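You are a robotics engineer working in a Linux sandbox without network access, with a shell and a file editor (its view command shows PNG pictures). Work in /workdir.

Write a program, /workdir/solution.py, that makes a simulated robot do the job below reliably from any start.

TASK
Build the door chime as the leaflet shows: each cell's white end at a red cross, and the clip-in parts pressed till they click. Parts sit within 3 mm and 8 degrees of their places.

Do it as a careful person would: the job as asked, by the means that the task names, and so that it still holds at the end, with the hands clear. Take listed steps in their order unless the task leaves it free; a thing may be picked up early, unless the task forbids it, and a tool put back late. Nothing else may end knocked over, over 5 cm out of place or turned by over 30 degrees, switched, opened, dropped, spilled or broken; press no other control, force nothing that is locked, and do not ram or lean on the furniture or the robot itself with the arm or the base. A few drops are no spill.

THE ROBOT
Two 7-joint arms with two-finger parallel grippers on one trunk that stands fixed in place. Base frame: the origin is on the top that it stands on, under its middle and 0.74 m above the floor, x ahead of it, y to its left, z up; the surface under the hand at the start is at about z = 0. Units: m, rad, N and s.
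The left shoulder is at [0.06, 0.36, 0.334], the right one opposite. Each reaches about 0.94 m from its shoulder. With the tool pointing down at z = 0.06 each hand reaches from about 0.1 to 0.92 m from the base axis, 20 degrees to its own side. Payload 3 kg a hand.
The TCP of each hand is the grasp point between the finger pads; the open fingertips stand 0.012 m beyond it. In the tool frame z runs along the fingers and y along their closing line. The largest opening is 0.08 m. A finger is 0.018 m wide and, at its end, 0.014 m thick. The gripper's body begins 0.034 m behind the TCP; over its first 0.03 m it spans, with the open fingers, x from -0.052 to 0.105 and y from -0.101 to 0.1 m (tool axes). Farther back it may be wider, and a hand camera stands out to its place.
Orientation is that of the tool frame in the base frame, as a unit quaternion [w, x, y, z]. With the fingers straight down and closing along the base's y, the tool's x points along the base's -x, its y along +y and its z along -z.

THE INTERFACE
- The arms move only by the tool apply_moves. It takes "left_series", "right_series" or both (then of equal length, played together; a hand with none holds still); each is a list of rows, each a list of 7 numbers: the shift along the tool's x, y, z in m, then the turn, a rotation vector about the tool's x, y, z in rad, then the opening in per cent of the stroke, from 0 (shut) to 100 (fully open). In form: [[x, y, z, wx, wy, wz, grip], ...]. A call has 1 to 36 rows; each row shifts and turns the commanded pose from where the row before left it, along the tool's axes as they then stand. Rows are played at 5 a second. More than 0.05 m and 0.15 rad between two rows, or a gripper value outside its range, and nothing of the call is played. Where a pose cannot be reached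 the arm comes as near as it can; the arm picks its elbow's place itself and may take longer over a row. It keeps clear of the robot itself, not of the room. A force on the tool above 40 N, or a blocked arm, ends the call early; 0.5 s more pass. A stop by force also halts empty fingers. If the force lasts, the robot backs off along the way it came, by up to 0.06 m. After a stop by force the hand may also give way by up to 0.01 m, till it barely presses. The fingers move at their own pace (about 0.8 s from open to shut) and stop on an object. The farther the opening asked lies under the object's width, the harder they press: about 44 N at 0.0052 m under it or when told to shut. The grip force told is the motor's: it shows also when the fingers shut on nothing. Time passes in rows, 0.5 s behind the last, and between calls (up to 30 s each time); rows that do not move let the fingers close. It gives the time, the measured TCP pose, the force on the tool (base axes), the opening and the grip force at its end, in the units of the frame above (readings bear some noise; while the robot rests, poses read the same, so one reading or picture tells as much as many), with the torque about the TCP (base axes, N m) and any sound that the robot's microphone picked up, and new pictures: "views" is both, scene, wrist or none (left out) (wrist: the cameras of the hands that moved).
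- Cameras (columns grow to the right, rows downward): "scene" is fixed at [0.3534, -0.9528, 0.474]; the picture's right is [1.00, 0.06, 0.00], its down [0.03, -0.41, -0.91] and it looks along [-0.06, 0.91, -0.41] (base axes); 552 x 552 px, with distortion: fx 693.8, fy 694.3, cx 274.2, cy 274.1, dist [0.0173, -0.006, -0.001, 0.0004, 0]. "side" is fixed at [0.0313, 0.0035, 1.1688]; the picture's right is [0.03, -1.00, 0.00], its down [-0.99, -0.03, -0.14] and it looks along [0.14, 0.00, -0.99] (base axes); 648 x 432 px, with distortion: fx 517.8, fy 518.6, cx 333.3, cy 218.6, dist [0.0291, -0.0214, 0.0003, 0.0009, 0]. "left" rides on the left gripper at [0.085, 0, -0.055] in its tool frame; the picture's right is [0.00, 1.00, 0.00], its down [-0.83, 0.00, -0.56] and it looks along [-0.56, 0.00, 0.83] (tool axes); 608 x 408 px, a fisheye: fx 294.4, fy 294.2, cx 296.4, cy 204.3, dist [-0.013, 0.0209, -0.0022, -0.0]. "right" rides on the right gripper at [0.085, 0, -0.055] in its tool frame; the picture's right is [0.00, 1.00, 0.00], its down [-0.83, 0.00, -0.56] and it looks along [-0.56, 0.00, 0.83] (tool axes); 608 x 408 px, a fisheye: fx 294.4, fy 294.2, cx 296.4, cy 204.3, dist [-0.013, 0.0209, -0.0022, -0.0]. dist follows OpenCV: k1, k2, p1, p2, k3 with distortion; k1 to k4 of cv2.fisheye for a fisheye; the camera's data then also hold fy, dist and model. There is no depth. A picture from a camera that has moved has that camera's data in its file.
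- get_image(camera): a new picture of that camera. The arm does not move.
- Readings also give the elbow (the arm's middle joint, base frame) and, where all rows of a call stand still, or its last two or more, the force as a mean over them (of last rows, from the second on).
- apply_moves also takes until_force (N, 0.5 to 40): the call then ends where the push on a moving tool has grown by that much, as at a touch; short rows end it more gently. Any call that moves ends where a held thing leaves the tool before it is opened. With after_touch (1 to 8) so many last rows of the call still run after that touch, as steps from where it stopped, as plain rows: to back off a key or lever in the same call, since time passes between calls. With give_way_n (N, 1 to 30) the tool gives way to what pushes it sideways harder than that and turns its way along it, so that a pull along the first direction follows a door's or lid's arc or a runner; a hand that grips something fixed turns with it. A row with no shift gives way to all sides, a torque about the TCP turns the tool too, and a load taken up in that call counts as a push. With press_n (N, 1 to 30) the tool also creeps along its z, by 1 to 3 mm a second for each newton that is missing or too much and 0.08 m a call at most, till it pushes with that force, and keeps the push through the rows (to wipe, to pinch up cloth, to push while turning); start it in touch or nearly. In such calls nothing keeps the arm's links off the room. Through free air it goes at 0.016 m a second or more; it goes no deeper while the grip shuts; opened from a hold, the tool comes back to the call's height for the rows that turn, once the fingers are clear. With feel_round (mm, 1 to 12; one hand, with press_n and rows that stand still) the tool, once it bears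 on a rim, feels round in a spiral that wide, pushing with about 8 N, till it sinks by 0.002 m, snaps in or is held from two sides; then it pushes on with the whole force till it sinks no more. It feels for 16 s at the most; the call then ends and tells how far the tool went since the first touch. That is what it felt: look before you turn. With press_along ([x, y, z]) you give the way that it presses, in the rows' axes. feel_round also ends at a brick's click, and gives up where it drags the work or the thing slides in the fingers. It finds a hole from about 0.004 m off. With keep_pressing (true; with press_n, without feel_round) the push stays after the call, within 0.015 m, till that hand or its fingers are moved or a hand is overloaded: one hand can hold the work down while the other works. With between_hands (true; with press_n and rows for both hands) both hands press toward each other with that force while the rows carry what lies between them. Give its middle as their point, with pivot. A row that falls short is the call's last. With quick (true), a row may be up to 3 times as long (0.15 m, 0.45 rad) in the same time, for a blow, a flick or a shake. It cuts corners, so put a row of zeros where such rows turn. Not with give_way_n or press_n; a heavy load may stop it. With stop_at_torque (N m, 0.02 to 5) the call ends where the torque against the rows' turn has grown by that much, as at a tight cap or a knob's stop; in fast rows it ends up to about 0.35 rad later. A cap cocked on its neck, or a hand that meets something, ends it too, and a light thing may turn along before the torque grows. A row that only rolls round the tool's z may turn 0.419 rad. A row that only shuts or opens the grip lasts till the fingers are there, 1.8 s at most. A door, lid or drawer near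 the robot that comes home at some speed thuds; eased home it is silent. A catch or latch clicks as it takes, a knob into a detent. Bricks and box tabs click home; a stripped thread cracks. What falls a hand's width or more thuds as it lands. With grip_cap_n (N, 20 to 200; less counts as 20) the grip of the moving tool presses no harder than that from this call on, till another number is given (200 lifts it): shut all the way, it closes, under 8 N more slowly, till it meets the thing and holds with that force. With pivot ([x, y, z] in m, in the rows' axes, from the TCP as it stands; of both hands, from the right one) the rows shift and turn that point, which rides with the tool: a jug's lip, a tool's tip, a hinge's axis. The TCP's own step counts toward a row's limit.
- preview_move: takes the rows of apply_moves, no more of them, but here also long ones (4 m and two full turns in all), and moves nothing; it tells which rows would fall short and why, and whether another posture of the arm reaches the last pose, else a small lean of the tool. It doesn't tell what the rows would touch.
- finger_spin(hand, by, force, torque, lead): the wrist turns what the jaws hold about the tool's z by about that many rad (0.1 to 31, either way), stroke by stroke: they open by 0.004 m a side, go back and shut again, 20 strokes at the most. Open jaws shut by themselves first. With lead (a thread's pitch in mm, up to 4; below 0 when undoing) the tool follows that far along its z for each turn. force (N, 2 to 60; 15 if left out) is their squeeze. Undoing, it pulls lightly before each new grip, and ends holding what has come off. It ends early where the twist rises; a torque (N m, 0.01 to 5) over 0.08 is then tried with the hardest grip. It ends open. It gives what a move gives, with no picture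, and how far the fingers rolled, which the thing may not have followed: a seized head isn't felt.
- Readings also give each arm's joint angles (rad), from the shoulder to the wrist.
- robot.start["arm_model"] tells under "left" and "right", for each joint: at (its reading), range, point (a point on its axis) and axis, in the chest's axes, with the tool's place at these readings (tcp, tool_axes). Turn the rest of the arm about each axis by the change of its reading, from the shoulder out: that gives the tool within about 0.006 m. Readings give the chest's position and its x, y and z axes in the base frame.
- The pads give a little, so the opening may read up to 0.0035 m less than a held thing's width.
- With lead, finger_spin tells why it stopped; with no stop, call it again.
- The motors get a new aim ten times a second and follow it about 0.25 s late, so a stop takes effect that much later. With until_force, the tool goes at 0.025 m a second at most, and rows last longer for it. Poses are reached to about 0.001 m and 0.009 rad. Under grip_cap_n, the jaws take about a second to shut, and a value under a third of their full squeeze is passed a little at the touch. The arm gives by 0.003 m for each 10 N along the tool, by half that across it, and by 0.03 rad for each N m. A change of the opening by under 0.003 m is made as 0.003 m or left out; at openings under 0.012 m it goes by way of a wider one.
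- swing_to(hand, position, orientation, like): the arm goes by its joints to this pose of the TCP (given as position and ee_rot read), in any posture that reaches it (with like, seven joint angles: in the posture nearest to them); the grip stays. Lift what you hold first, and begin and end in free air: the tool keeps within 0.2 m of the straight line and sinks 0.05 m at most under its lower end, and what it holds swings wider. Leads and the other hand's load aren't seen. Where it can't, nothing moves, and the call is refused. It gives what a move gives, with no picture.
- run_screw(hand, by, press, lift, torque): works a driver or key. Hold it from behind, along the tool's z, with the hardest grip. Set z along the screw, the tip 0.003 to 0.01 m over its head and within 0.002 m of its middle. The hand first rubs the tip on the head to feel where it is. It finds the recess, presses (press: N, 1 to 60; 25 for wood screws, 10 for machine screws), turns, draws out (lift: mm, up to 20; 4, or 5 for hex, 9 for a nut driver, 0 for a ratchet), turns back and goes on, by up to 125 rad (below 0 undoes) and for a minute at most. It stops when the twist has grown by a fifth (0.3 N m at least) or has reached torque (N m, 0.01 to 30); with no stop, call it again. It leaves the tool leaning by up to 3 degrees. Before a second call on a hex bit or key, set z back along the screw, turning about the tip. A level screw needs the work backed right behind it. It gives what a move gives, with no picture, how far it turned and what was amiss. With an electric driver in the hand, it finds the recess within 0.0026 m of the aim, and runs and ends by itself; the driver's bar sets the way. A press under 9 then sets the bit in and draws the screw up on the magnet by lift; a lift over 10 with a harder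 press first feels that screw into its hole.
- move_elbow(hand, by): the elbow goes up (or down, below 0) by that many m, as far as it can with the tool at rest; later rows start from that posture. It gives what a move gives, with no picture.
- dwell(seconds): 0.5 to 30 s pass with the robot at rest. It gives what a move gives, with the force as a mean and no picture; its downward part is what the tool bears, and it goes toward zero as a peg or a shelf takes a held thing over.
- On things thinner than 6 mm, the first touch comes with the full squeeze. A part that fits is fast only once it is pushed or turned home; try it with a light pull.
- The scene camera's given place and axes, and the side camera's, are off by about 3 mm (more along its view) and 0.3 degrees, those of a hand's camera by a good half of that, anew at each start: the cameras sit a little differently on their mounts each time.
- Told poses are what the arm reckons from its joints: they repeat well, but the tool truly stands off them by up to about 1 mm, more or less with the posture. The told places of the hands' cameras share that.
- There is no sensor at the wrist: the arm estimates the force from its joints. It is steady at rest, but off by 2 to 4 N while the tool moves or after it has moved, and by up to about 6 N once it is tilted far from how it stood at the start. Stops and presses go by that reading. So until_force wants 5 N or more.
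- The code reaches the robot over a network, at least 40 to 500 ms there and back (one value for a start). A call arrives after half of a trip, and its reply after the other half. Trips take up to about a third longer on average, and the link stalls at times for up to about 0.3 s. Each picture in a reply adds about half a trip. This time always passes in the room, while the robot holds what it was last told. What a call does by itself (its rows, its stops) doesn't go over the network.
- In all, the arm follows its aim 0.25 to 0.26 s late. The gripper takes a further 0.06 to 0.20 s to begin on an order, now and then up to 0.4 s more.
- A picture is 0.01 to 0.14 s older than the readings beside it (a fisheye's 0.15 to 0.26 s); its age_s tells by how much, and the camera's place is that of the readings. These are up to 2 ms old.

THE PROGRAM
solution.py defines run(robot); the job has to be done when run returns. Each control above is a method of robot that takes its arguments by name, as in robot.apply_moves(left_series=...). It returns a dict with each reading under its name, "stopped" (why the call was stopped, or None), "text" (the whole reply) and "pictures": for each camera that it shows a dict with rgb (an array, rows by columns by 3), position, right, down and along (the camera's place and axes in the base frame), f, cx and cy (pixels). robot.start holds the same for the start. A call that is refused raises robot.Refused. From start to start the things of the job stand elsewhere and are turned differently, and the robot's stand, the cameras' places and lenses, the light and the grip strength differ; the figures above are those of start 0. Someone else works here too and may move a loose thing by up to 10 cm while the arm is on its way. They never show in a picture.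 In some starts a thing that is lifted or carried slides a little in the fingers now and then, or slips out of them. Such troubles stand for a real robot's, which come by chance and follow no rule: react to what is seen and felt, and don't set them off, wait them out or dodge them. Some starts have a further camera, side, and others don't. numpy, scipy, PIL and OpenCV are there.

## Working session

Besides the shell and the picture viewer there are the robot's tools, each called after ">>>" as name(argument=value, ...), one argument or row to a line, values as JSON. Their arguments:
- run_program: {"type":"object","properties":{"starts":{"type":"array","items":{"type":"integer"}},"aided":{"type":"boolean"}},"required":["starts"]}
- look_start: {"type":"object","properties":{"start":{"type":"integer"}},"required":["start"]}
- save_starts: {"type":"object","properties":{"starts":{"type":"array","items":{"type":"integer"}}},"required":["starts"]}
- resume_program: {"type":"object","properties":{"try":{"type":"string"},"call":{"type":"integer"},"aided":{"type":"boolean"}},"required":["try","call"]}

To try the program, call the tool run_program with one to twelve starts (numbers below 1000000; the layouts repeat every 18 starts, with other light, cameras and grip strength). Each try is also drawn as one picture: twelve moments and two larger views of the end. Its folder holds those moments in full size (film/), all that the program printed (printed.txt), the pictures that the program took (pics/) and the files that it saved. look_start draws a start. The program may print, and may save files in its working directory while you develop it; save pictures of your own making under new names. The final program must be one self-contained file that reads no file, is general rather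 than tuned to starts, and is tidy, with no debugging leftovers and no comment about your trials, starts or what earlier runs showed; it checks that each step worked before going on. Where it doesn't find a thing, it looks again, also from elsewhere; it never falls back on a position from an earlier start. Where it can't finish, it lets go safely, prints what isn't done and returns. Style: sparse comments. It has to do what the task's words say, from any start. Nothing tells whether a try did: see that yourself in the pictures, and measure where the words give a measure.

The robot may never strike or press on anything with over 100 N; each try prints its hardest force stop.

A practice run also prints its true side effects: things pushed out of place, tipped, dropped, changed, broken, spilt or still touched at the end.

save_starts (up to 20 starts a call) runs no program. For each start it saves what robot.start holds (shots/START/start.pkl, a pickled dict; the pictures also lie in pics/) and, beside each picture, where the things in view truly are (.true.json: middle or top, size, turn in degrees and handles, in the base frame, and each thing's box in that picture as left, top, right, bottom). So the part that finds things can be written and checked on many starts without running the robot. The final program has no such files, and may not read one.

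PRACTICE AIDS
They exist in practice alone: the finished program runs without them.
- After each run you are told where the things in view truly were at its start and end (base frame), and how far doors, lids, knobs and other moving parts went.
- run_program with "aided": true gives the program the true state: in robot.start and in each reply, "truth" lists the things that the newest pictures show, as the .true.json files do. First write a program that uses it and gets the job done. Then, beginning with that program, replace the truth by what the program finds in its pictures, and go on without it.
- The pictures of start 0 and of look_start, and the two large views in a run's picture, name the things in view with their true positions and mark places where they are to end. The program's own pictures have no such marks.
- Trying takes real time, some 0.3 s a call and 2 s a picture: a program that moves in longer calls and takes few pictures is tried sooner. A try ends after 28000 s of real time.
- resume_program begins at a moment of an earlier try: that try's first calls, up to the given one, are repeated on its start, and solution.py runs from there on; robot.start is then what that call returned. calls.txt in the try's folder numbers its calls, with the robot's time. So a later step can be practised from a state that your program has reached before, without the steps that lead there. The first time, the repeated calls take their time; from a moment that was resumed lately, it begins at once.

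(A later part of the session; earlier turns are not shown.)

```bash
cd /workdir; ./lg.sh runs/017_start36/log.txt | grep -n "" | sed -n '95,175p'
```

```text
95: 501.0     noway goals 0 [-0.83, 0.34, 1.72, -2.87, 2.31, 3.6, -2.07] (230.7 -235.7 109.5 mm)
96: 501.0     ! travel raised no way for the right arm
97: 501.0     ! look raised no way for the right arm
98: 501.0 PRINT no way for the right arm; trying again
99: 504.1 inspect strap <strap (0 0 1) 0.72 0.103 0.493 False>   [v049] r
100: 504.1 move strap left (234.5 -233.3 6.0 mm) (0 0 1) -> (243.3 -65.4 34.0 mm) (0 0 1) True
101: 527.0 locate [0.9 0.0 0.0 mm | 0.0 -0.0 -0.3 deg] 0.54   [v050] l
102: 530.2 at part [-0.1 0.8 0.1 mm | 0.2 -0.3 -0.2 deg]
103: 531.9 width -0.0005   [v051] l
104: 531.9 hold [0.2 -0.2 -0.0 mm | 0.0 -0.0 0.0 deg] 0.42
105: 539.0 hold [0.1 -0.2 -0.0 mm | 0.0 -0.0 -0.1 deg] 0.72   [v052] l
106: 539.0 plate [1.4 0.5 0.2 mm | -0.0 -0.0 -0.1 deg] 0.748
107: 544.5    touch r18 F [0.6, 0.4, 3.7] z 49.6 w 17.5
108: 544.5 push 15 [0.1 -0.2 1.1 mm | -0.1 -0.2 0.1 deg] False
109: 547.0    touch r8 heard: snap | F [-0.3, 1.1, 4.3] z 48.3 w 17.5
110: 547.0 push 26 [-0.5 0.5 -0.2 mm | 0.0 0.3 -0.4 deg] True
111: 551.1 inspect long resonator <long resonator (0 1 0) 0.975 0.27 0.109 False>   [v053] l
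112: 551.1 move long resonator left (430.5 43.0 10.0 mm) (0 1 0) -> (481.5 -434.7 10.1 mm) (0 1 0) False
113: 557.8 locate [-0.6 0.0 0.0 mm | -0.0 0.0 0.1 deg] 0.729   [v054] l
114: 561.3 at part [0.2 0.1 -1.3 mm | -0.1 0.2 0.0 deg]
115: 563.2 width -0.0006
116: 582.2     ! travel raised no way for the left arm
117: 582.2 PRINT no way for the left arm; trying again
118: 590.0 put [0.0 -0.4 0.0 mm | -0.2 -0.1 0.2 deg]   [v055] l
119: 602.5 inspect long resonator <long resonator (0 1 0) 0.977 0.215 0.0602 False>   [v057] l
120: 602.5 move long resonator left (429.0 41.7 10.0 mm) (0 1 0) -> (475.3 -428.5 10.1 mm) (0 1 0) False
121: 608.0 locate [0.0 0.2 0.0 mm | -0.0 0.0 -0.3 deg] 0.72   [v058] l
122: 611.5 at part [-0.2 -0.2 0.0 mm | -0.1 -0.2 0.2 deg]
123: 613.8 width -0.0009
124: 623.0 put [-0.3 0.1 0.4 mm | -0.4 0.0 0.0 deg]   [v059] l
125: 624.9 move long resonator right (489.7 -420.0 10.1 mm) (0 1 0) -> (475.3 -411.5 42.0 mm) (1 0 0) False
126: 650.8 locate [0.0 -1.1 -0.0 mm | -0.0 -0.0 -0.4 deg] 0.959   [v060] r
127: 654.2 at part [0.2 0.6 -0.2 mm | 0.0 0.2 0.3 deg]
128: 656.3 width -0.0005
129: 666.4 put [0.4 -1.0 0.7 mm | 0.1 -0.2 -0.1 deg]   [v061] r
130: 668.2 move long resonator right (490.5 -421.0 42.0 mm) (1 0 0) -> (490.0 -420.0 0.0 mm) (0 0 1) False
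131: 680.9 locate [0.6 -1.0 -0.0 mm | 0.0 0.0 -0.5 deg] 0.956   [v062] r
132: 684.1 at part [-0.0 0.2 0.5 mm | 0.1 -0.2 -0.1 deg]
133: 685.6 width 0
134: 700.9    touch r12 F [-0.2, -0.3, -1.7] z 23.9 w 20.0   [v063] r
135: 700.9 put [0.6 -0.1 0.4 mm | 0.0 -0.1 0.3 deg]
136: 702.7 move long resonator right (490.6 -420.0 17.0 mm) (0 0 1) -> (167.5 18.1 7.0 mm) (0 0 1) True
137: 712.8 locate [2.0 -1.1 0.0 mm | -0.0 -0.0 -0.3 deg] 0.911   [v064] r
138: 716.3 at part [-0.2 0.1 0.3 mm | -0.0 -0.1 -0.1 deg]
139: 717.8 width 0   [v065] r
140: 717.8 hold [-0.2 0.0 -0.0 mm | -0.0 0.0 0.1 deg] 0.945
141: 723.1 hold [1.1 0.0 0.0 mm | 0.0 -0.0 0.0 deg] 0.806   [v066] r
142: 723.1 plate [-1.2 -0.4 -0.8 mm | -0.0 0.0 0.1 deg] 0.809
143: 727.4    touch r12 F [-0.8, 0.5, -0.3] z 39.3 w 20.0
144: 727.4 push 15 [0.4 0.4 6.6 mm | 0.2 -0.3 -0.0 deg] False
145: 728.8 hold [0.2 -0.0 0.0 mm | 0.0 -0.0 -0.0 deg] 0.77   [v067] r
146: 728.8 plate [0.1 0.6 -0.4 mm | 0.0 -0.0 0.1 deg] 0.755
147: 732.4    touch r9 F [0.9, 0.5, 0.9] z 39.5 w 20.0
148: 732.4 push 15 [0.4 1.0 6.8 mm | 0.1 -0.2 -0.0 deg] False
149: 733.8 hold [0.2 -0.0 0.0 mm | 0.0 -0.0 -0.0 deg] 0.615   [v068] r
150: 733.8 plate [-0.3 -0.5 -0.5 mm | -0.0 -0.0 -0.1 deg] 0.783
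151: 737.3    touch r8 F [-0.6, 1.0, 0.0] z 39.3 w 20.0
152: 737.3 push 15 [0.1 1.2 6.6 mm | 0.0 -0.2 0.1 deg] False
153: 738.8 hold [0.0 0.0 0.0 mm | 0.0 -0.0 -0.0 deg] 0.645   [v069] r
154: 738.8 plate [0.1 0.1 -0.6 mm | -0.0 0.0 -0.0 deg] 0.753
155: 742.6    touch r10 F [0.1, 1.2, 0.8] z 38.9 w 20.0
156: 742.6 push 15 [-0.2 0.4 6.2 mm | 0.8 0.3 0.3 deg] False
157: 744.0 hold [0.2 -0.0 -0.0 mm | 0.0 -0.0 -0.1 deg] 0.638   [v070] r
158: 744.0 plate [0.1 -0.0 -0.6 mm | -0.0 -0.0 0.0 deg] 0.743
159: 747.6    touch r10 F [0.5, -1.9, 0.1] z 38.7 w 20.0
160: 747.6 push 15 [0.2 0.6 6.0 mm | 0.6 0.2 0.2 deg] False
161: 749.0 hold [0.1 -0.0 -0.0 mm | 0.0 -0.0 -0.0 deg] 0.62   [v071] r
162: 749.0 plate [0.2 0.3 0.0 mm | 0.0 -0.0 0.0 deg] 0.751
163: 752.7    touch r9 F [-0.7, -0.7, 1.9] z 39.2 w 20.0
164: 752.7 push 15 [-0.2 0.7 6.5 mm | -0.2 -0.2 -0.2 deg] False
165: 754.2 PRINT the long resonator does not go into its place; trying again   [v072] r
166: 763.1 put [0.1 0.5 0.5 mm | 0.1 -0.1 0.1 deg]   [v073] r
167: 771.8 inspect long resonator <long resonator (-0 -0 -1) 0.954 0.256 9.34e-05 False>   [v075] r
168: 778.6 inspect long resonator <long resonator (0 0 1) 0.786 0.235 0.00514 False>   [v076] r
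169: 788.2 inspect long resonator <long resonator (0 0 1) 0.753 0.254 0.0251 False>   [v077] r
170: 788.2 move long resonator right (490.9 -419.6 17.0 mm) (0 0 1) -> (166.5 18.1 7.0 mm) (0 0 1) True
171: 793.9 locate [-0.8 0.4 0.0 mm | 0.0 0.0 0.0 deg] 0.925   [v078] r
172: 797.2 at part [-0.2 -0.5 0.3 mm | 0.1 0.1 -0.0 deg]
173: 798.8 width 0   [v079] r
174: 798.8 hold [-0.0 0.0 0.0 mm | -0.0 0.0 0.1 deg] 0.982
175: 816.1 hold [0.8 0.0 0.0 mm | -0.0 -0.0 0.0 deg] 0.862   [v080] r
```

```bash
cd /workdir; export OMP_NUM_THREADS=1; cat > x.py <<'E'
from picks import *
ims=[]
for i in (65,66,70):
    v=loadv(f'runs/017_start36/v{i:03d}.pkl')
    ims.append(draw(v,[],1.6,(304,204),(400,400),0.7))
save('v/a.png',grid(ims,3))
E
python x.py; ./lg.sh runs/017_start36/log.txt | sed -n '175,200p'
```

```text
 816.1 hold [0.8 0.0 0.0 mm | -0.0 -0.0 0.0 deg] 0.862   [v080] r
 816.1 plate [-0.4 0.7 -0.1 mm | -0.0 0.0 0.2 deg] 0.672
 821.4    touch r17 F [-1.2, -0.3, 4.0] z 36.7 w 20.0
 821.4 push 15 [-0.5 1.2 4.0 mm | 0.0 -0.4 -0.1 deg] False
 826.8 plate [-0.2 -1.3 -0.5 mm | 0.0 0.0 -0.2 deg] 0.674   [v081] r
 831.3    touch r14 F [0.2, -1.7, 3.5] z 53.9 w 0.0
 831.3 push 15 [0.0 -0.2 0.6 mm | 0.0 0.0 0.1 deg] False
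 833.5    touch r7 heard: snap | F [-0.3, 0.9, -1.0] z 53.2 w 0.0
 833.5 push 26 [-0.2 -0.6 -0.1 mm | -0.1 -0.0 -0.0 deg] True
 836.9 inspect short resonator <short resonator (0 1 0) 0.93 0.241 0.139 False>   [v082] r
 836.9 move short resonator right (112.0 237.6 10.0 mm) (0 1 0) -> (498.5 -434.7 10.1 mm) (0 1 0) False
 844.6     ! travel raised no way for the right arm   [v086] r
 844.6 PRINT no way for the right arm; trying again
 847.4     ! swing_clear raised no way for the right arm
 847.4     noway goals 5 [0.56, 0.6, 0.83, -2.19, -0.33, 2.76, -0.83] (121.7 232.0 124.1 mm)
 847.4     ! travel raised no way for the right arm
 847.4     ! look raised no way for the right arm
 847.4 move short resonator left (112.0 237.6 10.0 mm) (0 1 0) -> (458.5 525.3 10.1 mm) (0 1 0) False
 875.9     ! swing_clear raised no way for the left arm
 875.9     noway goals 9 [-1.39, 0.15, 0.54, -2.77, 2.72, 3.55, 0.08] (148.5 187.0 92.6 mm)
 875.9     ! travel raised no way for the left arm
 875.9 PRINT no way for the left arm; trying again
 928.8 inspect short resonator None   [v088] r
 928.8 PRINT the short resonator is not where it was; trying again
 953.9 inspect short resonator <short resonator (0 1 0) 1 0.398 0.177 False>   [v089] r
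 953.9 move short resonator right (173.8 238.1 10.1 mm) (0 1 0) -> (498.5 -434.7 10.1 mm) (0 1 0) False
```

View /workdir/v/a.png

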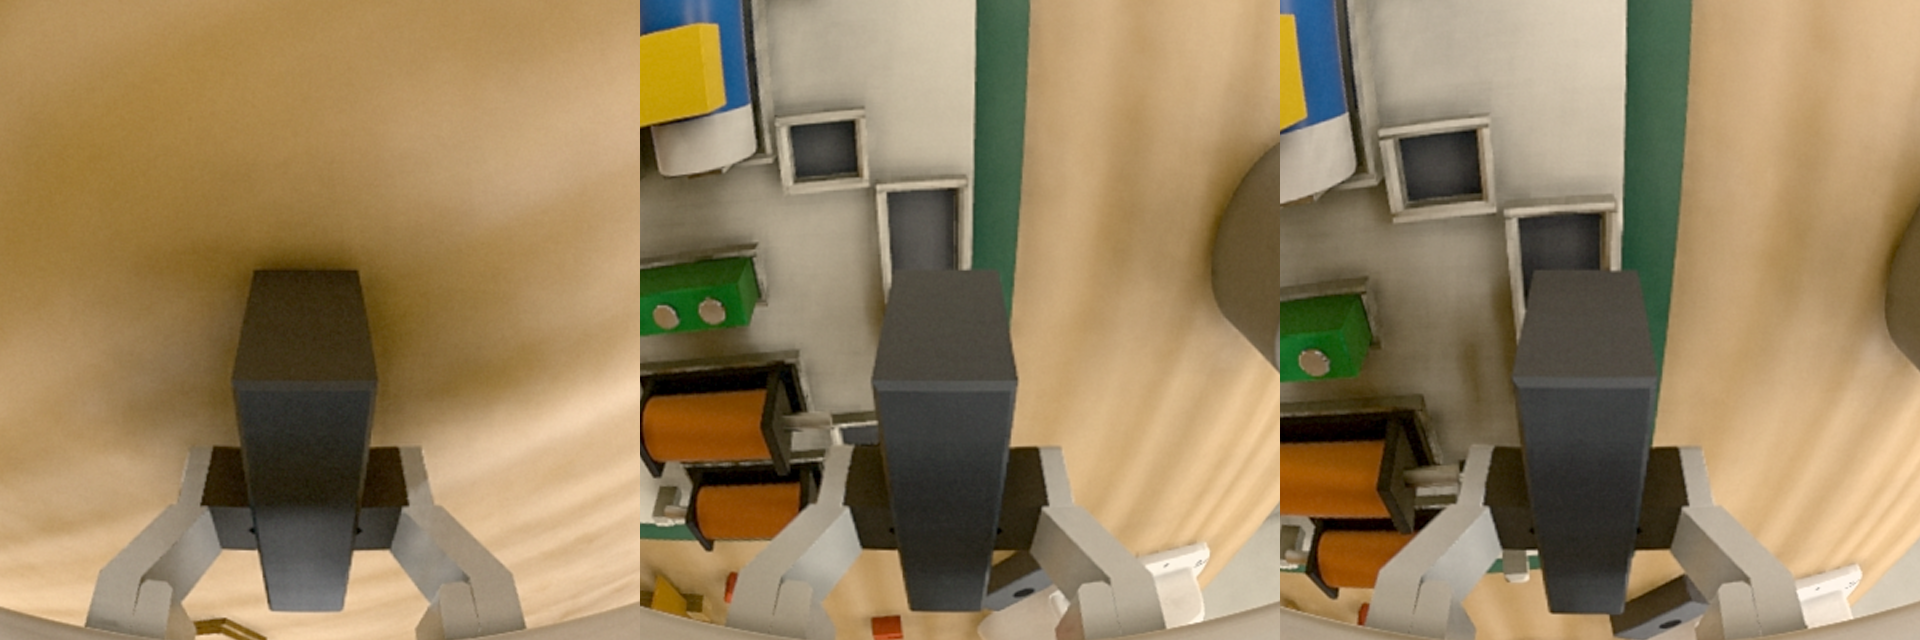

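```bash
cd /workdir; cat truth.py | head -40; ls shots/3/pics | head; python - <<'E'
import json,glob
d=json.load(open(glob.glob('shots/3/pics/*side.true.json')[0] if glob.glob('shots/3/pics/*side.true.json') else glob.glob('shots/3/pics/*.true.json')[0]))
print(json.dumps(d)[:2500])
E
```

```text
import json,glob
def things(s):
    out={}
    for f in glob.glob(f'shots/{s}/pics/*.true.json'):
        for t in json.load(open(f))['things']:
            out[(t['name'],tuple(t['centre']))]=t
    return sorted(out.values(),key=lambda t:t['name'])
if __name__=='__main__':
    from collections import defaultdict
    D=defaultdict(list)
    for s in range(18):
        for t in things(s): D[t['name']].append((s,t))
    for n,l in D.items():
        print(n,set(tuple(t['size']) for s,t in l),set((t['tilt'],tuple(t['foot_top_z'])) for s,t in l), len(l))
        print('   ',' '.join(f"{s}:({t['centre'][0]:.2f},{t['centre'][1]:.2f},{t['yaw']:.0f})" for s,t in l))
000_left.json
000_left.png
000_left.true.json
000_right.json
000_right.png
000_right.true.json
000_scene.json
000_scene.png
000_scene.true.json
000_side.json
{"time_s": 0.0, "things": [{"name": "long tone bar", "centre": [0.45, 0.305, 0.019], "size": [0.2, 0.003, 0.026], "yaw": -90.0, "tilt": 0, "foot_top_z": [0.006, 0.032], "box": [154, 140, 249, 161]}, {"name": "short tone bar", "centre": [0.5, 0.305, 0.019], "size": [0.17, 0.003, 0.026], "yaw": -90.0, "tilt": 0, "foot_top_z": [0.006, 0.032], "box": [167, 118, 247, 138]}, {"name": "chime cell", "centre": [0.472, -0.197, 0.017], "size": [0.026, 0.026, 0.05], "yaw": 180.0, "tilt": 90, "foot_top_z": [0.002, 0.031], "box": [424, 175, 451, 191]}, {"name": "chime cell", "centre": [0.472, -0.283, 0.017], "size": [0.026, 0.026, 0.05], "yaw": 180.0, "tilt": 90, "foot_top_z": [0.002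, 0.031], "box": [465, 182, 492, 198]}, {"name": "bar mount", "centre": [0.127, 0.261, 0.008], "size": [0.016, 0.018, 0.023], "yaw": -29.0, "tilt": 90, "foot_top_z": [0.0, 0.016], "box": [181, 299, 196, 314]}, {"name": "bar mount", "centre": [0.491, 0.091, 0.008], "size": [0.016, 0.018, 0.023], "yaw": -169.0, "tilt": 90, "foot_top_z": [0.0, 0.016], "box": [301, 146, 310, 158]}, {"name": "bar mount", "centre": [0.253, 0.226, 0.008], "size": [0.016, 0.018, 0.023], "yaw": 150.0, "tilt": 90, "foot_top_z": [0.0, 0.016], "box": [211, 242, 227, 256]}, {"name": "bar mount", "centre": [0.491, 0.181, 0.008], "size": [0.016, 0.018, 0.023], "yaw": 109.0, "tilt": 90, "foot_top_z": [0.0, 0.016], "box": [258, 138, 270, 150]}, {"name": "long resonator", "centre": [0.516, 0.013, 0.01], "size": [0.084, 0.02, 0.034], "yaw": 173.0, "tilt": 90, "foot_top_z": [0.0, 0.02], "box": [330, 125, 357, 169]}, {"name": "short resonator", "centre": [0.387, 0.312, 0.01], "size": [0.062, 0.02, 0.034], "yaw": 122.0, "tilt": 90, "foot_top_z": [0.0, 0.02], "box": [176, 166, 210, 192]}, {"name": "striker coil", "centre": [0.379, -0.423, 0.012], "size": [0.024, 0.084, 0.033], "yaw": -95.0, "tilt": 90, "foot_top_z": [0.0, 0.024], "box": [527, 227, 552, 267]}, {"name": "striker coil", "centre": [0.295, -0.282, 0.012], "size": [0.024, 0.084, 0.033], "yaw": 150.0, "tilt": 90, "foot_top_z": [0.0, 0.024], "box": [447, 257, 484, 289]}, {"name": "terminal block", "centre": [0.376, -0.36, 0.007], "size": [0.014, 0.048, 0.022], "yaw": -102.0, "tilt": 90, "foot_top_z": [0.0, 0.014], "box": [499, 229, 517, 255]}, {"name": "cell strap", "centre": [0.309, -0.184, 0.006], "size": [0.018, 0.064, 0.012], "yaw": -89.0, "tilt": 0, "foot_top_z": [0.0, 0.012], "box": [412, 242, 426, 275]}, {"name": "door chime leaflet", "centre":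 [0.696, 0.052, 0.133
```

```bash
cd /workdir; for s in 36 37 38 39; do echo == $s; ./lg.sh runs/017_start$s/log.txt | grep -E "move .*True|push|hold|bar down" | awk '/move/{printf "\n%s %s %s: ", $1,$3,$4} /push/{printf " P%s(%s)%s", $3, $6, ($12=="True"?"*":"")} /hold/{printf " h%s", $3} /bar down/{printf " B(%s)", $6}' | tr -d '['; echo; done
```

```text
== 36

169.0 coil right:  h-0.4 h0.0 P15(1.2) P26(-0.8)
251.5 coil right:  h-0.0 h0.1 P15(1.3) P26(-0.2)
388.5 terminal block:  h-0.0 h0.0 P15(2.3) P26(0.9)
416.7 cell right:  h-0.4 h-0.2 P15(-0.3)
438.8 cell right:  h-0.1 h-0.1 P15(-0.3)
469.1 strap right: 
504.1 strap left:  h0.2 h0.1 P15(1.1) P26(-0.2)
702.7 long resonator:  h-0.2 h1.1 P15(6.6) h0.2 P15(6.8) h0.2 P15(6.6) h0.0 P15(6.2) h0.2 P15(6.0) h0.1 P15(6.5)
788.2 long resonator:  h-0.0 h0.8 P15(4.0) P15(0.6) P26(-0.1)
1109.4 short resonator:  h-1.3 h-0.1 P15(-0.4)
1218.7 bar mount:  h-0.8 h0.3 P15(1.1) P26(1.3) P37(-0.2)
1309.1 bar mount:  h-2.0 h0.2 P15(2.9) P26(3.9) P37(3.3) P15(1.5) P26(0.2)
1417.0 bar mount:  h-1.0 h-0.1 P15(3.8) P26(4.0) P37(3.7) P15(1.3) P26(1.6) P37(0.3)
1558.3 bar mount:  h-2.0 h0.0 P15(4.7) h0.0 P15(3.6) P26(3.5) P37(3.3) P15(0.2)
1608.7 long tone:  h-0.7 h0.1 B(6.7) P15(0.2)
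1652.1 short tone:  h-0.3 h-0.3 B(7.1)
1708.4 short tone: 
1766.0 short tone: 
1790.3 short tone:  h-7.4 h-0.0 B(6.7) P15(0.1)
== 37

123.6 coil left:  h0.7 h0.1 P15(2.3) P26(0.6)
205.1 coil left:  h0.1 h-0.0 P15(0.2)
264.4 terminal block:  h0.1 h0.1 P15(0.1)
296.5 cell left:  h-1.3 h0.0 P15(-0.4)
323.9 cell left:  h-0.5 h-0.0 P15(-0.1)
374.1 strap left:  h0.3 h-0.1 P15(1.7) P26(0.5)
464.0 long resonator:  h-1.0
508.5 long resonator:  h-0.5 h1.0 P15(0.7) P26(-0.6)
584.3 short resonator:  h-0.5 h1.1
629.8 short resonator:  h-0.3 h0.8 P15(3.4) P26(-1.3)
703.1 bar mount:  h-0.8 h-0.2 P15(4.0) P26(0.1)
782.2 bar mount:  h-1.0 h-0.1 P15(3.4) P26(-0.4)
837.8 bar mount:  h-0.6 h0.1 P15(3.1) P26(-0.3)
915.2 bar mount:  h-0.9 h0.1 P15(4.4) P26(3.8) P37(-0.4)
946.6 long tone:  h-12.7 h-12.3 B(8.9) h0.0 B(9.2) h-13.2 B(10.0) h-8.7 B(8.4) P15(3.5) P26(3.4) P37(3.2)
1021.4 long tone: 
1098.2 long tone:  h-10.7 h-9.4 B(6.8) P15(4.5)
== 38

168.0 coil right:  h-0.5 h0.1 P15(2.3) P26(-1.3)
248.8 coil right:  h-0.6 h0.0 P15(-0.2)
330.2 terminal block:  h-0.7 h-0.0 P15(0.6) P26(-0.6)
378.0 cell right:  h-0.8 h0.9 P15(1.6) P26(-0.0)
420.2 cell right:  h-1.3 h0.6 P15(8.5) h-0.5 P15(8.4) h0.2 P15(0.0)
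470.6 strap right: 
490.3 strap right:  h-2.0 h4.0
548.9 strap right:  h1.0 h0.0 P15(1.7) P26(0.5)
656.0 long resonator: 
723.0 long resonator:  h0.1 h0.5 P15(5.8) h-0.3 P15(6.0) h0.1 P15(6.5) h0.1 P15(1.5)
960.5 short resonator:  h-1.1 h1.2 P15(-0.1)
1023.3 bar mount:  h-1.6 h0.1 P15(4.2) P26(4.3) P37(-0.4)
1323.1 bar mount:  h-0.6 h-0.1 P15(2.0) P26(0.3)
1431.8 bar mount:  h-0.6 h0.1 P15(1.2) P26(0.1)
1552.6 bar mount:  h-1.6 h0.5 P15(4.7) h-0.2 P15(4.2) P26(4.0) P37(2.9) P15(1.4) P26(0.1)
1611.8 long tone:  h-10.9 h10.6
1652.8 long tone:  h-0.0 h-0.1
1686.0 long tone:  h-0.2 h-0.7 B(6.0)
== 39

136.9 coil right:  h-1.8
288.7 coil right:  h-1.5 h-0.1 P15(1.1) P26(-0.4)
334.9 coil right:  h-0.5
369.6 coil right:  h-0.5 h-0.1 P15(0.2)
444.7 terminal block:  h-0.1 h0.0 P15(1.3) P26(1.4) P37(-0.1)
474.6 cell right:  h-1.4 h0.3 P15(-0.6)
495.3 cell right:  h-1.1 h0.4 P15(-0.1)
527.3 strap right:  h-0.1 h-0.1 P15(0.9) P26(-0.3)
661.2 long resonator:  h-1.6 h0.9 P15(1.4) P26(-0.1)
765.3 short resonator:  h-1.2 h1.3
821.5 short resonator:  h0.6 h-0.1 P15(1.3) P26(0.0)
906.3 bar mount:  h-1.0 h-0.1 P15(5.3) h-0.0 P15(5.3) h0.0 P15(6.0) h-0.2 P15(4.2) P26(4.5) h0.2 P15(5.1) h-0.1 P15(6.2)
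979.3 bar mount:  h-0.8 h-0.1 P15(0.2)
1054.0 bar mount:  h-2.2 h-0.1 P15(3.9) P26(4.1) P37(3.2) P15(0.6)
1138.0 bar mount:  h-0.9 h-0.1 P15(4.3) P26(3.7) P37(3.7) P15(0.8)
```

```bash
cd /workdir; export OMP_NUM_THREADS=1; cat > x.py <<'E'
from picks import *
P=picks(['runs/017_start%d'%s for s in (36,37,38,39)])
ims=[]
for p in [p for p in P if p['kind'] is MOUNT and p['plate']][1::5]:
    k,a,g,pose,others=setup(p)
    print(p['run'],p['loc'],p['grip'],p['plate'],p['push'])
    w=V(p,p['plate'][0])
    rel=inverse(g.tool)@pose
    print(rel[:3,3]*1e3)
    ims+=overlay(a,k.shape,[pose],others,5,(64,70))+overlay(g,k.shape,[pose],others,3.2,(100,109.4))+overlay(w,k.shape,[w.tool@rel],scene_of(w),3.2,(100,109.4))
save('v/a.png',grid([cv2.resize(i,(320,350)) for i in ims],6))
E
python x.py
```

```text
runs/017_start36 114 115 [116] [2.9, 1.5]
[-3.4   0.18 20.8 ]
runs/017_start37 95 96 [97] [3.1]
[ 0.38  0.04 20.9 ]
runs/017_start38 132 133 [134, 135] [4.7, 4.2, 1.4]
[-2.73 -0.02 19.92]
```

View /workdir/v/a.png

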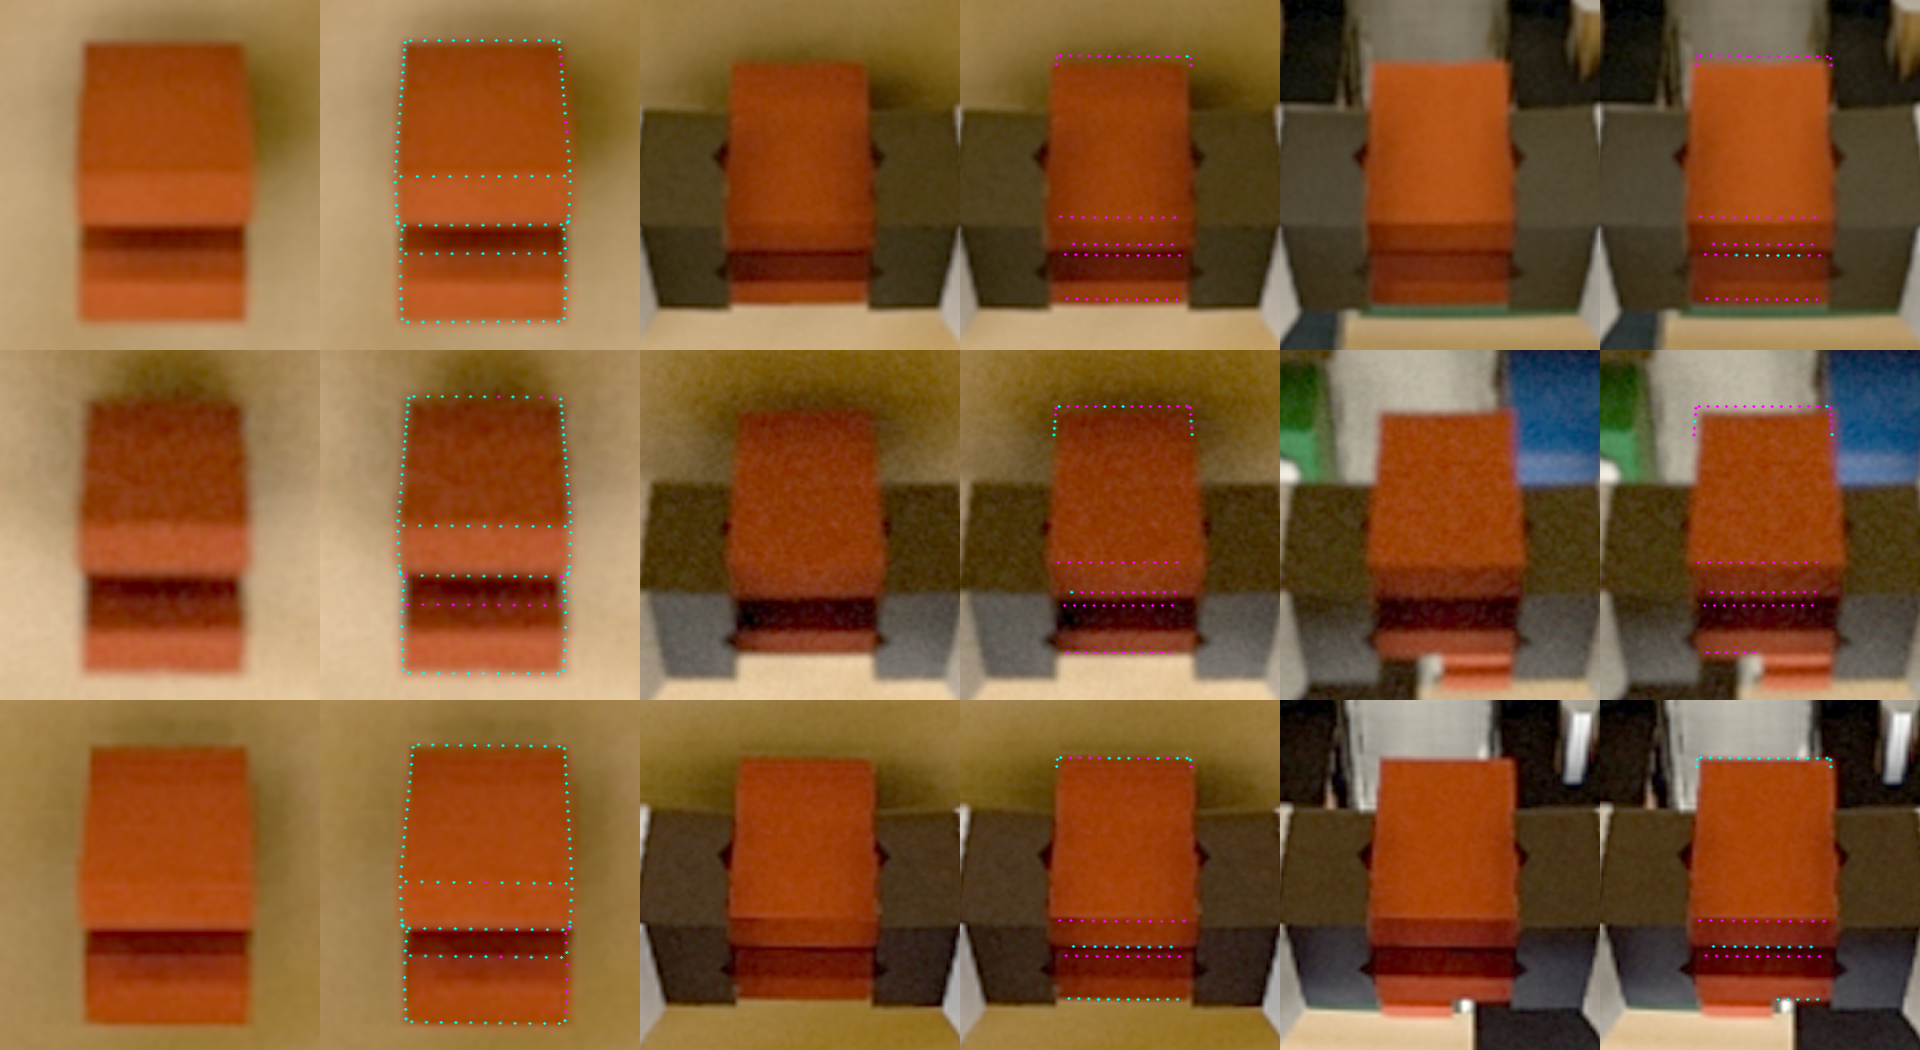

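```bash
cd /workdir; export OMP_NUM_THREADS=1; cat > x.py <<'E'
from picks import *
P=picks(['runs/017_start%d'%s for s in (36,37,38,39)])
ims=[]
for p in [p for p in P if p['kind'] in BARS]:
    print(p['run'],p['kind'].name,p['loc'],p['grip'],p['plate'])
    for i in [p['grip']]+p['plate'][:1]:
        v=V(p,i); c=v.project(apply(v.tool,np.array([0.075,0,0.004])))
        im=draw(v,[],4,c,(60,110),0.7); cv2.putText(im,p['run'][-2:]+' %d'%i,(5,25),0,.7,(0,255,255),2); ims.append(im)
save('v/a.png',grid(ims,8))
E
python x.py
```

```text
runs/017_start36 long tone bar 138 139 [140]
runs/017_start36 short tone bar 143 144 [145]
runs/017_start36 short tone bar 156 157 [158]
runs/017_start37 long tone bar 107 108 [109, 110, 111, 112]
runs/017_start37 long tone bar 120 121 [122]
runs/017_start38 long tone bar 138 139 [140]
runs/017_start38 long tone bar 144 145 [146]
runs/017_start38 long tone bar 150 151 [152]
```

View /workdir/v/a.png

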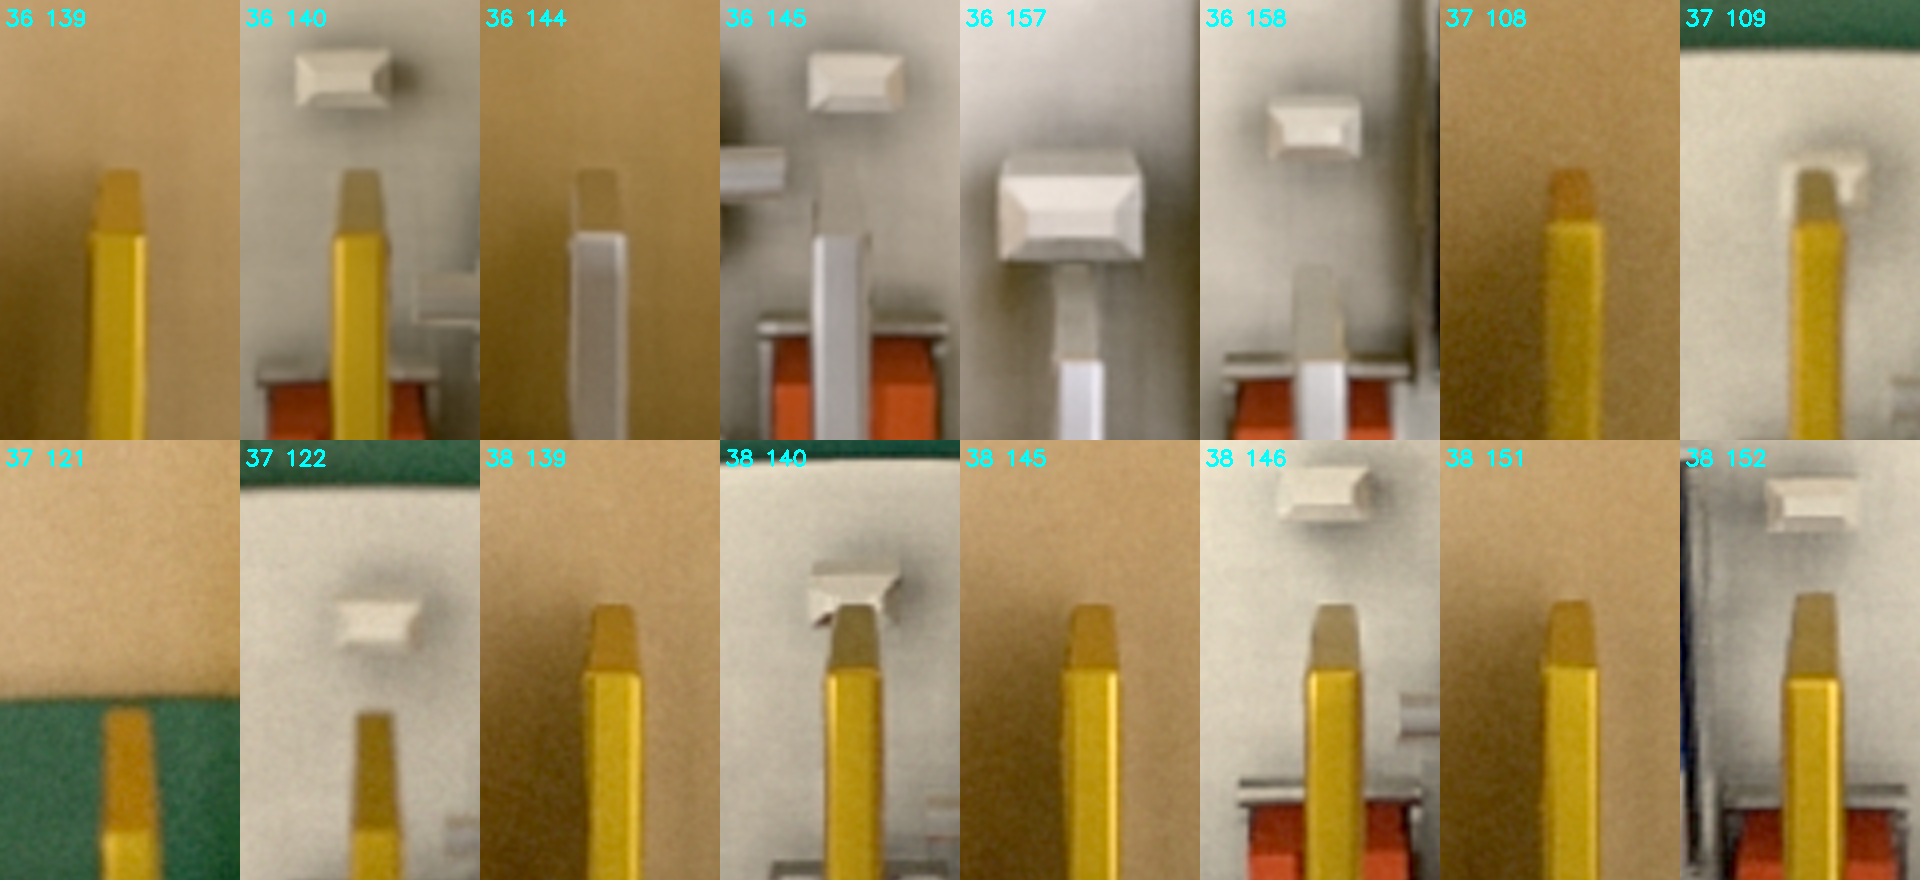

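```bash
cd /workdir; export OMP_NUM_THREADS=1; cat > x.py <<'E'
from picks import *
P=picks(['runs/017_start%d'%s for s in (36,37,38,39)]+glob.glob('runs/01[2-6]*'))
for p in [p for p in P if p['kind'] in BARS]:
    for i in [p['grip']]+p['plate']:
        v=V(p,i)
        xs=np.arange(55,95,0.1)*MM
        pts=xs[:,None,None]*EX+np.outer((-0.7,-0.35,0,0.35,0.7),EY)*MM+0.004*EZ
        col=v.sample(v.project(apply(v.tool,pts))).mean(1)
        sm=cv2.blur(col,(1,7))
        ch=np.linalg.norm(sm[10:]-sm[:-10],axis=1); x=xs[5:-5]
        pk=[j for j in range(1,len(ch)-1) if ch[j]==ch[max(0,j-7):j+8].max() and ch[j]>8]
        print(p['run'][5:],p['kind'].name[:5],i,' '.join('%.1f:%.0f'%(x[j]*1e3,ch[j]) for j in pk))
E
python x.py
```

```text
017_start36 long  139 74.4:45 77.9:48
017_start36 long  140 74.5:49 77.8:66 80.0:28 81.2:53 83.9:70 85.1:36 89.2:219
017_start36 short 144 74.7:102 77.9:32
017_start36 short 145 74.4:21 79.4:23 81.0:98 83.8:118 87.6:22 89.6:10
017_start36 short 157 61.3:10 65.9:16 67.6:141 71.3:35 74.3:155 75.8:37 77.5:135 80.4:40 85.8:20 87.6:15 91.1:13
017_start36 short 158 62.2:10 65.8:17 67.6:140 71.5:8 72.8:17 76.7:27 79.1:151 81.3:105 82.9:43 85.9:22 87.3:17
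017_start37 long  108 75.2:53 78.1:46
017_start37 long  109 62.7:9 75.0:49 77.9:81 80.2:32 84.4:234
017_start37 long  110 63.9:8 66.8:9 75.0:89 78.1:90 82.0:8 89.6:108
017_start37 long  111 65.1:10 75.1:71 78.5:108 89.8:112
017_start37 long  112 58.2:11 61.5:9 72.8:15 74.9:84 78.2:52 84.6:113
017_start37 long  121 56.7:9 61.8:12 64.1:18 65.5:59 72.4:78 73.5:104
017_start37 long  122 59.9:8 63.4:8 65.6:56 68.7:10 72.4:107 76.3:99 78.4:88 80.5:34 84.6:230 88.0:9
017_start38 long  139 74.6:55 78.1:65 83.0:10
017_start38 long  140 71.5:8 74.6:90 78.0:167 79.6:66 81.6:33 85.5:270
017_start38 long  145 74.7:57 78.1:62 80.3:10
017_start38 long  146 58.2:12 73.0:24 74.7:78 78.1:102 79.6:24 81.3:58 82.7:99 85.1:74 86.3:45 90.2:289
017_start38 long  151 74.9:68 78.3:67 80.3:10
017_start38 long  152 74.4:85 78.7:63 82.6:107 84.5:95 89.8:245
```

```bash
cd /workdir; for s in 36 37 38 39; do echo == $s; ./lg.sh runs/017_start$s/log.txt | grep -E "^ *[0-9.]+ plate|\[v" | awk '{ if (match($0,/\[v[0-9]+\]/)) v=substr($0,RSTART+2,RLENGTH-3) } /plate \[/{q=$12; printf "%s:%.2f ", v,q}'; echo; done; ./lg.sh runs/017_start38/log.txt | sed -n '/1611.8 move/,$p' | head -70; cat /tmp/o1.txt
```

```text
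== 36
021:0.86 027:0.78 036:0.79 040:0.86 044:0.79 052:0.75 066:0.81 067:0.76 068:0.78 069:0.75 070:0.74 071:0.75 080:0.67 081:0.67 100:0.59 108:0.55 116:0.59 117:0.56 125:0.67 126:0.66 134:0.49 135:0.67 136:0.59 140:0.52 141:0.58 145:0.51 146:0.45 146:0.44 158:0.62 159:0.63 
== 37
019:0.78 027:0.74 033:0.73 037:0.84 041:0.81 047:0.73 062:0.74 075:0.63 083:0.52 091:0.61 097:0.59 105:0.51 109:0.55 110:0.61 111:0.67 112:0.53 113:0.49 122:0.58 123:0.47 
== 38
021:0.90 028:0.85 036:0.81 040:0.81 044:0.80 045:0.75 046:0.76 061:0.80 077:0.63 078:0.66 079:0.65 080:0.64 093:0.64 101:0.54 118:0.68 126:0.73 134:0.68 135:0.66 136:0.55 140:0.31 140:0.31 146:0.41 146:0.39 152:0.47 153:0.37 153:0.39 
== 39
037:0.81 049:0.82 056:0.82 060:0.86 064:0.87 068:0.79 081:0.66 097:0.76 106:0.56 107:0.47 108:0.47 109:0.48 110:0.49 111:0.53 118:0.77 126:0.62 127:0.59 133:0.67 134:0.71 
1611.8 move long tone bar left (399.0 158.2 19.0 mm) (0 0 1) -> (247.6 -132.6 18.0 mm) (0 0 1) True
1619.7 locate [0.5 -4.8 0.0 mm | 0.0 0.0 0.0 deg] 0.993   [v138] l
1624.4 at part [-0.3 0.4 -1.1 mm | 0.1 0.4 -0.2 deg]
1625.8 width -0.0003   [v139] l
1625.8 hold [-10.9 0.0 -0.0 mm | 0.0 0.0 0.0 deg] 1
1631.8 hold [10.6 -0.0 0.0 mm | 0.0 -0.0 0.0 deg] 1   [v140] l
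1631.8 plate [0.2 1.3 0.0 mm | -0.0 -0.0 0.1 deg] 0.312
1631.8 plate [0.3 1.3 0.0 mm | -0.0 -0.0 0.1 deg] 0.314
1631.8 PRINT the back plate is not where it was; trying again
1642.8    touch r12 F [0.6, 0.1, 1.3] z 44.0 w 2.7   [v141] l
1642.8 put [-0.6 0.2 8.0 mm | 0.2 0.3 -0.2 deg]
1652.8 locate [0.5 -0.0 0.0 mm | 0.0 0.0 0.0 deg] 0.949   [v143] l
1652.8 move long tone bar left (399.4 153.7 19.0 mm) (0 0 1) -> (247.6 -132.6 18.0 mm) (0 0 1) True
1656.2 locate [0.3 -1.0 0.0 mm | 0.0 0.0 0.3 deg] 0.982   [v144] l
1661.0 at part [0.2 1.1 -0.1 mm | -0.1 0.1 0.1 deg]
1662.3 width -0.0003   [v145] l
1662.3 hold [-0.0 -0.0 -0.0 mm | 0.0 0.0 0.0 deg] 1
1668.3 hold [-0.1 -0.0 -0.0 mm | 0.0 0.0 -0.0 deg] 1   [v146] l
1668.3 plate [0.9 1.2 0.3 mm | -0.0 0.0 0.3 deg] 0.406
1668.3 plate [1.0 1.2 0.0 mm | -0.0 -0.0 0.3 deg] 0.386
1668.3 PRINT the back plate is not where it was; trying again
1679.7    touch r11 F [2.3, -0.1, 1.6] z 37.0 w 2.7   [v147] l
1679.7 put [0.1 -0.0 1.0 mm | 0.2 0.0 -0.4 deg]
1686.0 locate [-0.5 -0.2 0.0 mm | 0.0 0.0 0.0 deg] 0.966   [v149] l
1686.0 move long tone bar left (399.4 152.5 19.0 mm) (0 0 1) -> (247.6 -132.6 18.0 mm) (0 0 1) True
1689.8 locate [-0.0 -0.2 0.0 mm | 0.0 0.0 0.0 deg] 0.985   [v150] l
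1694.7 at part [-0.1 0.1 -0.5 mm | 0.1 -0.2 -0.2 deg]
1696.0 width -0.0003   [v151] l
1696.0 hold [-0.2 0.0 -0.0 mm | 0.0 0.0 0.0 deg] 1
1699.8 hold [-0.7 0.0 -0.0 mm | 0.0 0.0 -0.0 deg] 1   [v152] l
1699.8 plate [0.1 0.1 -0.0 mm | 0.0 0.0 0.4 deg] 0.473
1704.2 bar down [0.0 -0.1 6.0 mm | 0.1 0.1 0.1 deg]
1706.9 plate [-0.5 -0.0 -0.3 mm | 0.0 -0.0 -0.1 deg] 0.372   [v153] l
1706.9 plate [-0.5 -0.2 -0.0 mm | 0.0 0.0 -0.0 deg] 0.393
1706.9 PRINT the back plate is not where it was; trying again
1730.9 locate [-0.3 -2.2 -0.0 mm | 0.0 0.0 0.0 deg] 0.986   [v155] l
1730.9     . toward  cpu 6.85 True
1730.9 move long tone bar left (247.3 -135.2 37.0 mm) (0 0 1) -> (190.0 140.0 0.0 mm) (0 0 1) False
1745.2 locate [1.5 123.2 0.2 mm | -0.0 0.0 -1.2 deg] 0.699   [v156] l
1745.2 PRINT the long tone bar is not where it was; trying again
1761.7 locate [-1.6 -121.2 -0.2 mm | 0.0 -0.0 1.0 deg] 0.976   [v158] l
1765.0 inspect long resonator None   [v159] l
1772.9 inspect long resonator <long resonator (0 0 1) 0.706 0.0719 0.0998 True>   [v160] l
1789.3 inspect short resonator None   [v161] l
1800.5 inspect short resonator None   [v162] l
1809.2 inspect short resonator None   [v163] l
1809.2 PRINT the short resonator is not where it was; trying again
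1813.5     . toward  cpu 4.03 True
1813.5 move long tone bar left (247.2 -133.2 37.0 mm) (0 0 1) -> (190.0 140.0 0.0 mm) (0 0 1) False
1822.1 locate [0.8 -0.7 -0.0 mm | 0.0 -0.0 0.7 deg] 0.785   [v164] l
1827.0 at part [0.2 0.2 -0.3 mm | 0.2 0.4 0.4 deg]
1828.5    stop: stopped in row 1 (left hand): the held thing left the tool; the commanded pose is now the measured one | heard: pop | F [0.7, 0.4, 2.6] z 56.9 w 0.0
1828.5 PRINT the left arm stopped: stopped in row 1 (left hand): the held thing left the tool; the commanded pose is now the measured one; trying again
1846.0 locate [-3.5 -0.5 0.0 mm | 0.0 -0.0 3.0 deg] 0.959   [v166] l
1846.0 move long tone bar right (244.5 -134.4 37.0 mm) (0 0 1) -> (190.0 140.0 0.0 mm) (0 0 1) False
1859.0 locate [1.2 0.1 -0.0 mm | 0.0 -0.0 0.7 deg] 0.817   [v167] r
1863.4 at part [-0.5 0.4 0.7 mm | -0.1 -0.0 -0.0 deg]
1864.8    stop: None | heard: snap | F [-2.0, 1.4, 12.1] z 56.9 w 0.0
1864.8 width -0.003
1867.7 PRINT the fingers did not get the long tone bar; trying again
1882.2 locate [-1.4 -0.8 0.0 mm | -0.0 0.0 -0.2 deg] 0.927   [v169] r
1882.2 move long tone bar right (244.3 -135.2 37.0 mm) (0 0 1) -> (190.0 140.0 0.0 mm) (0 0 1) False
1887.3 locate [1.1 1.8 0.0 mm | -0.0 0.0 -0.2 deg] 0.768   [v170] r
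1891.8 at part [-0.6 -0.2 0.1 mm | -0.1 0.2 -0.2 deg]
1893.1 width -0.003
1895.7 PRINT the fingers did not get the long tone bar; trying again
1921.7 locate [-0.4 -1.3 -0.0 mm | 0.0 -0.0 0.2 deg] 0.976   [v172] r
1921.7 move long tone bar left (245.0 -134.6 37.0 mm) (0 0 1) -> (190.0 140.0 0.0 mm) (0 0 1) False
1938.4 locate [-0.4 2.2 0.0 mm | 0.0 0.0 0.0 deg] 0.744   [v173] l
1943.1 at part [-0.9 -0.0 0.2 mm | 0.0 -0.0 0.1 deg]
[0] The door chime is built.
[0] RESULT 0 - 0 seated 14 clock 1195 real 150 {'preview': 1, 'COLLISION': 1, '[v': 113}
```

```bash
cd /workdir; export OMP_NUM_THREADS=1; grep -B3 -A2 COLLISION /tmp/fk/0-0/log.txt | cut -c1-200; cat > x.py <<'E'
from picks import *
ims=[]
for r,i in ((38,140),(38,153)):
    v=loadv(f'runs/017_start{r}/v{i:03d}.pkl'); others=scene_of(v)[1:]
    if v.d['held']: others.append((KINDS[v.d['held'][0]].shape,v.tool@v.d['held'][1]))
    pose,q=fit([v],PLATE,v.d['plate'],others,NEARLY_STILL,(5,3,2))
    o=Outline(v,PLATE,pose,others); o.search(pose,2)
    ims.append(draw(v,[(o,pose)],2.4,(304,204),(400,400),0.7))
save('v/a.png',grid(ims,2))
E
python x.py
```

```text
 592.0    stop: force | heard: None | F [0.0, 0.0, 0.0] z 35.2 w 19.3
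 592.0 push 15 [-0.0 -0.0 2.5 mm | 0.0 -0.0 0.0 deg] False
 592.0       FAKE released in seat long resonator perched
 592.0       FAKE COLLISION long resonator (172.0 20.2 35.2 mm)
 597.5   [v060] left real 90 cpu 91
 597.5 plate [-0.0 0.0 0.0 mm | -0.0 -0.0 -0.0 deg] 0.926
```

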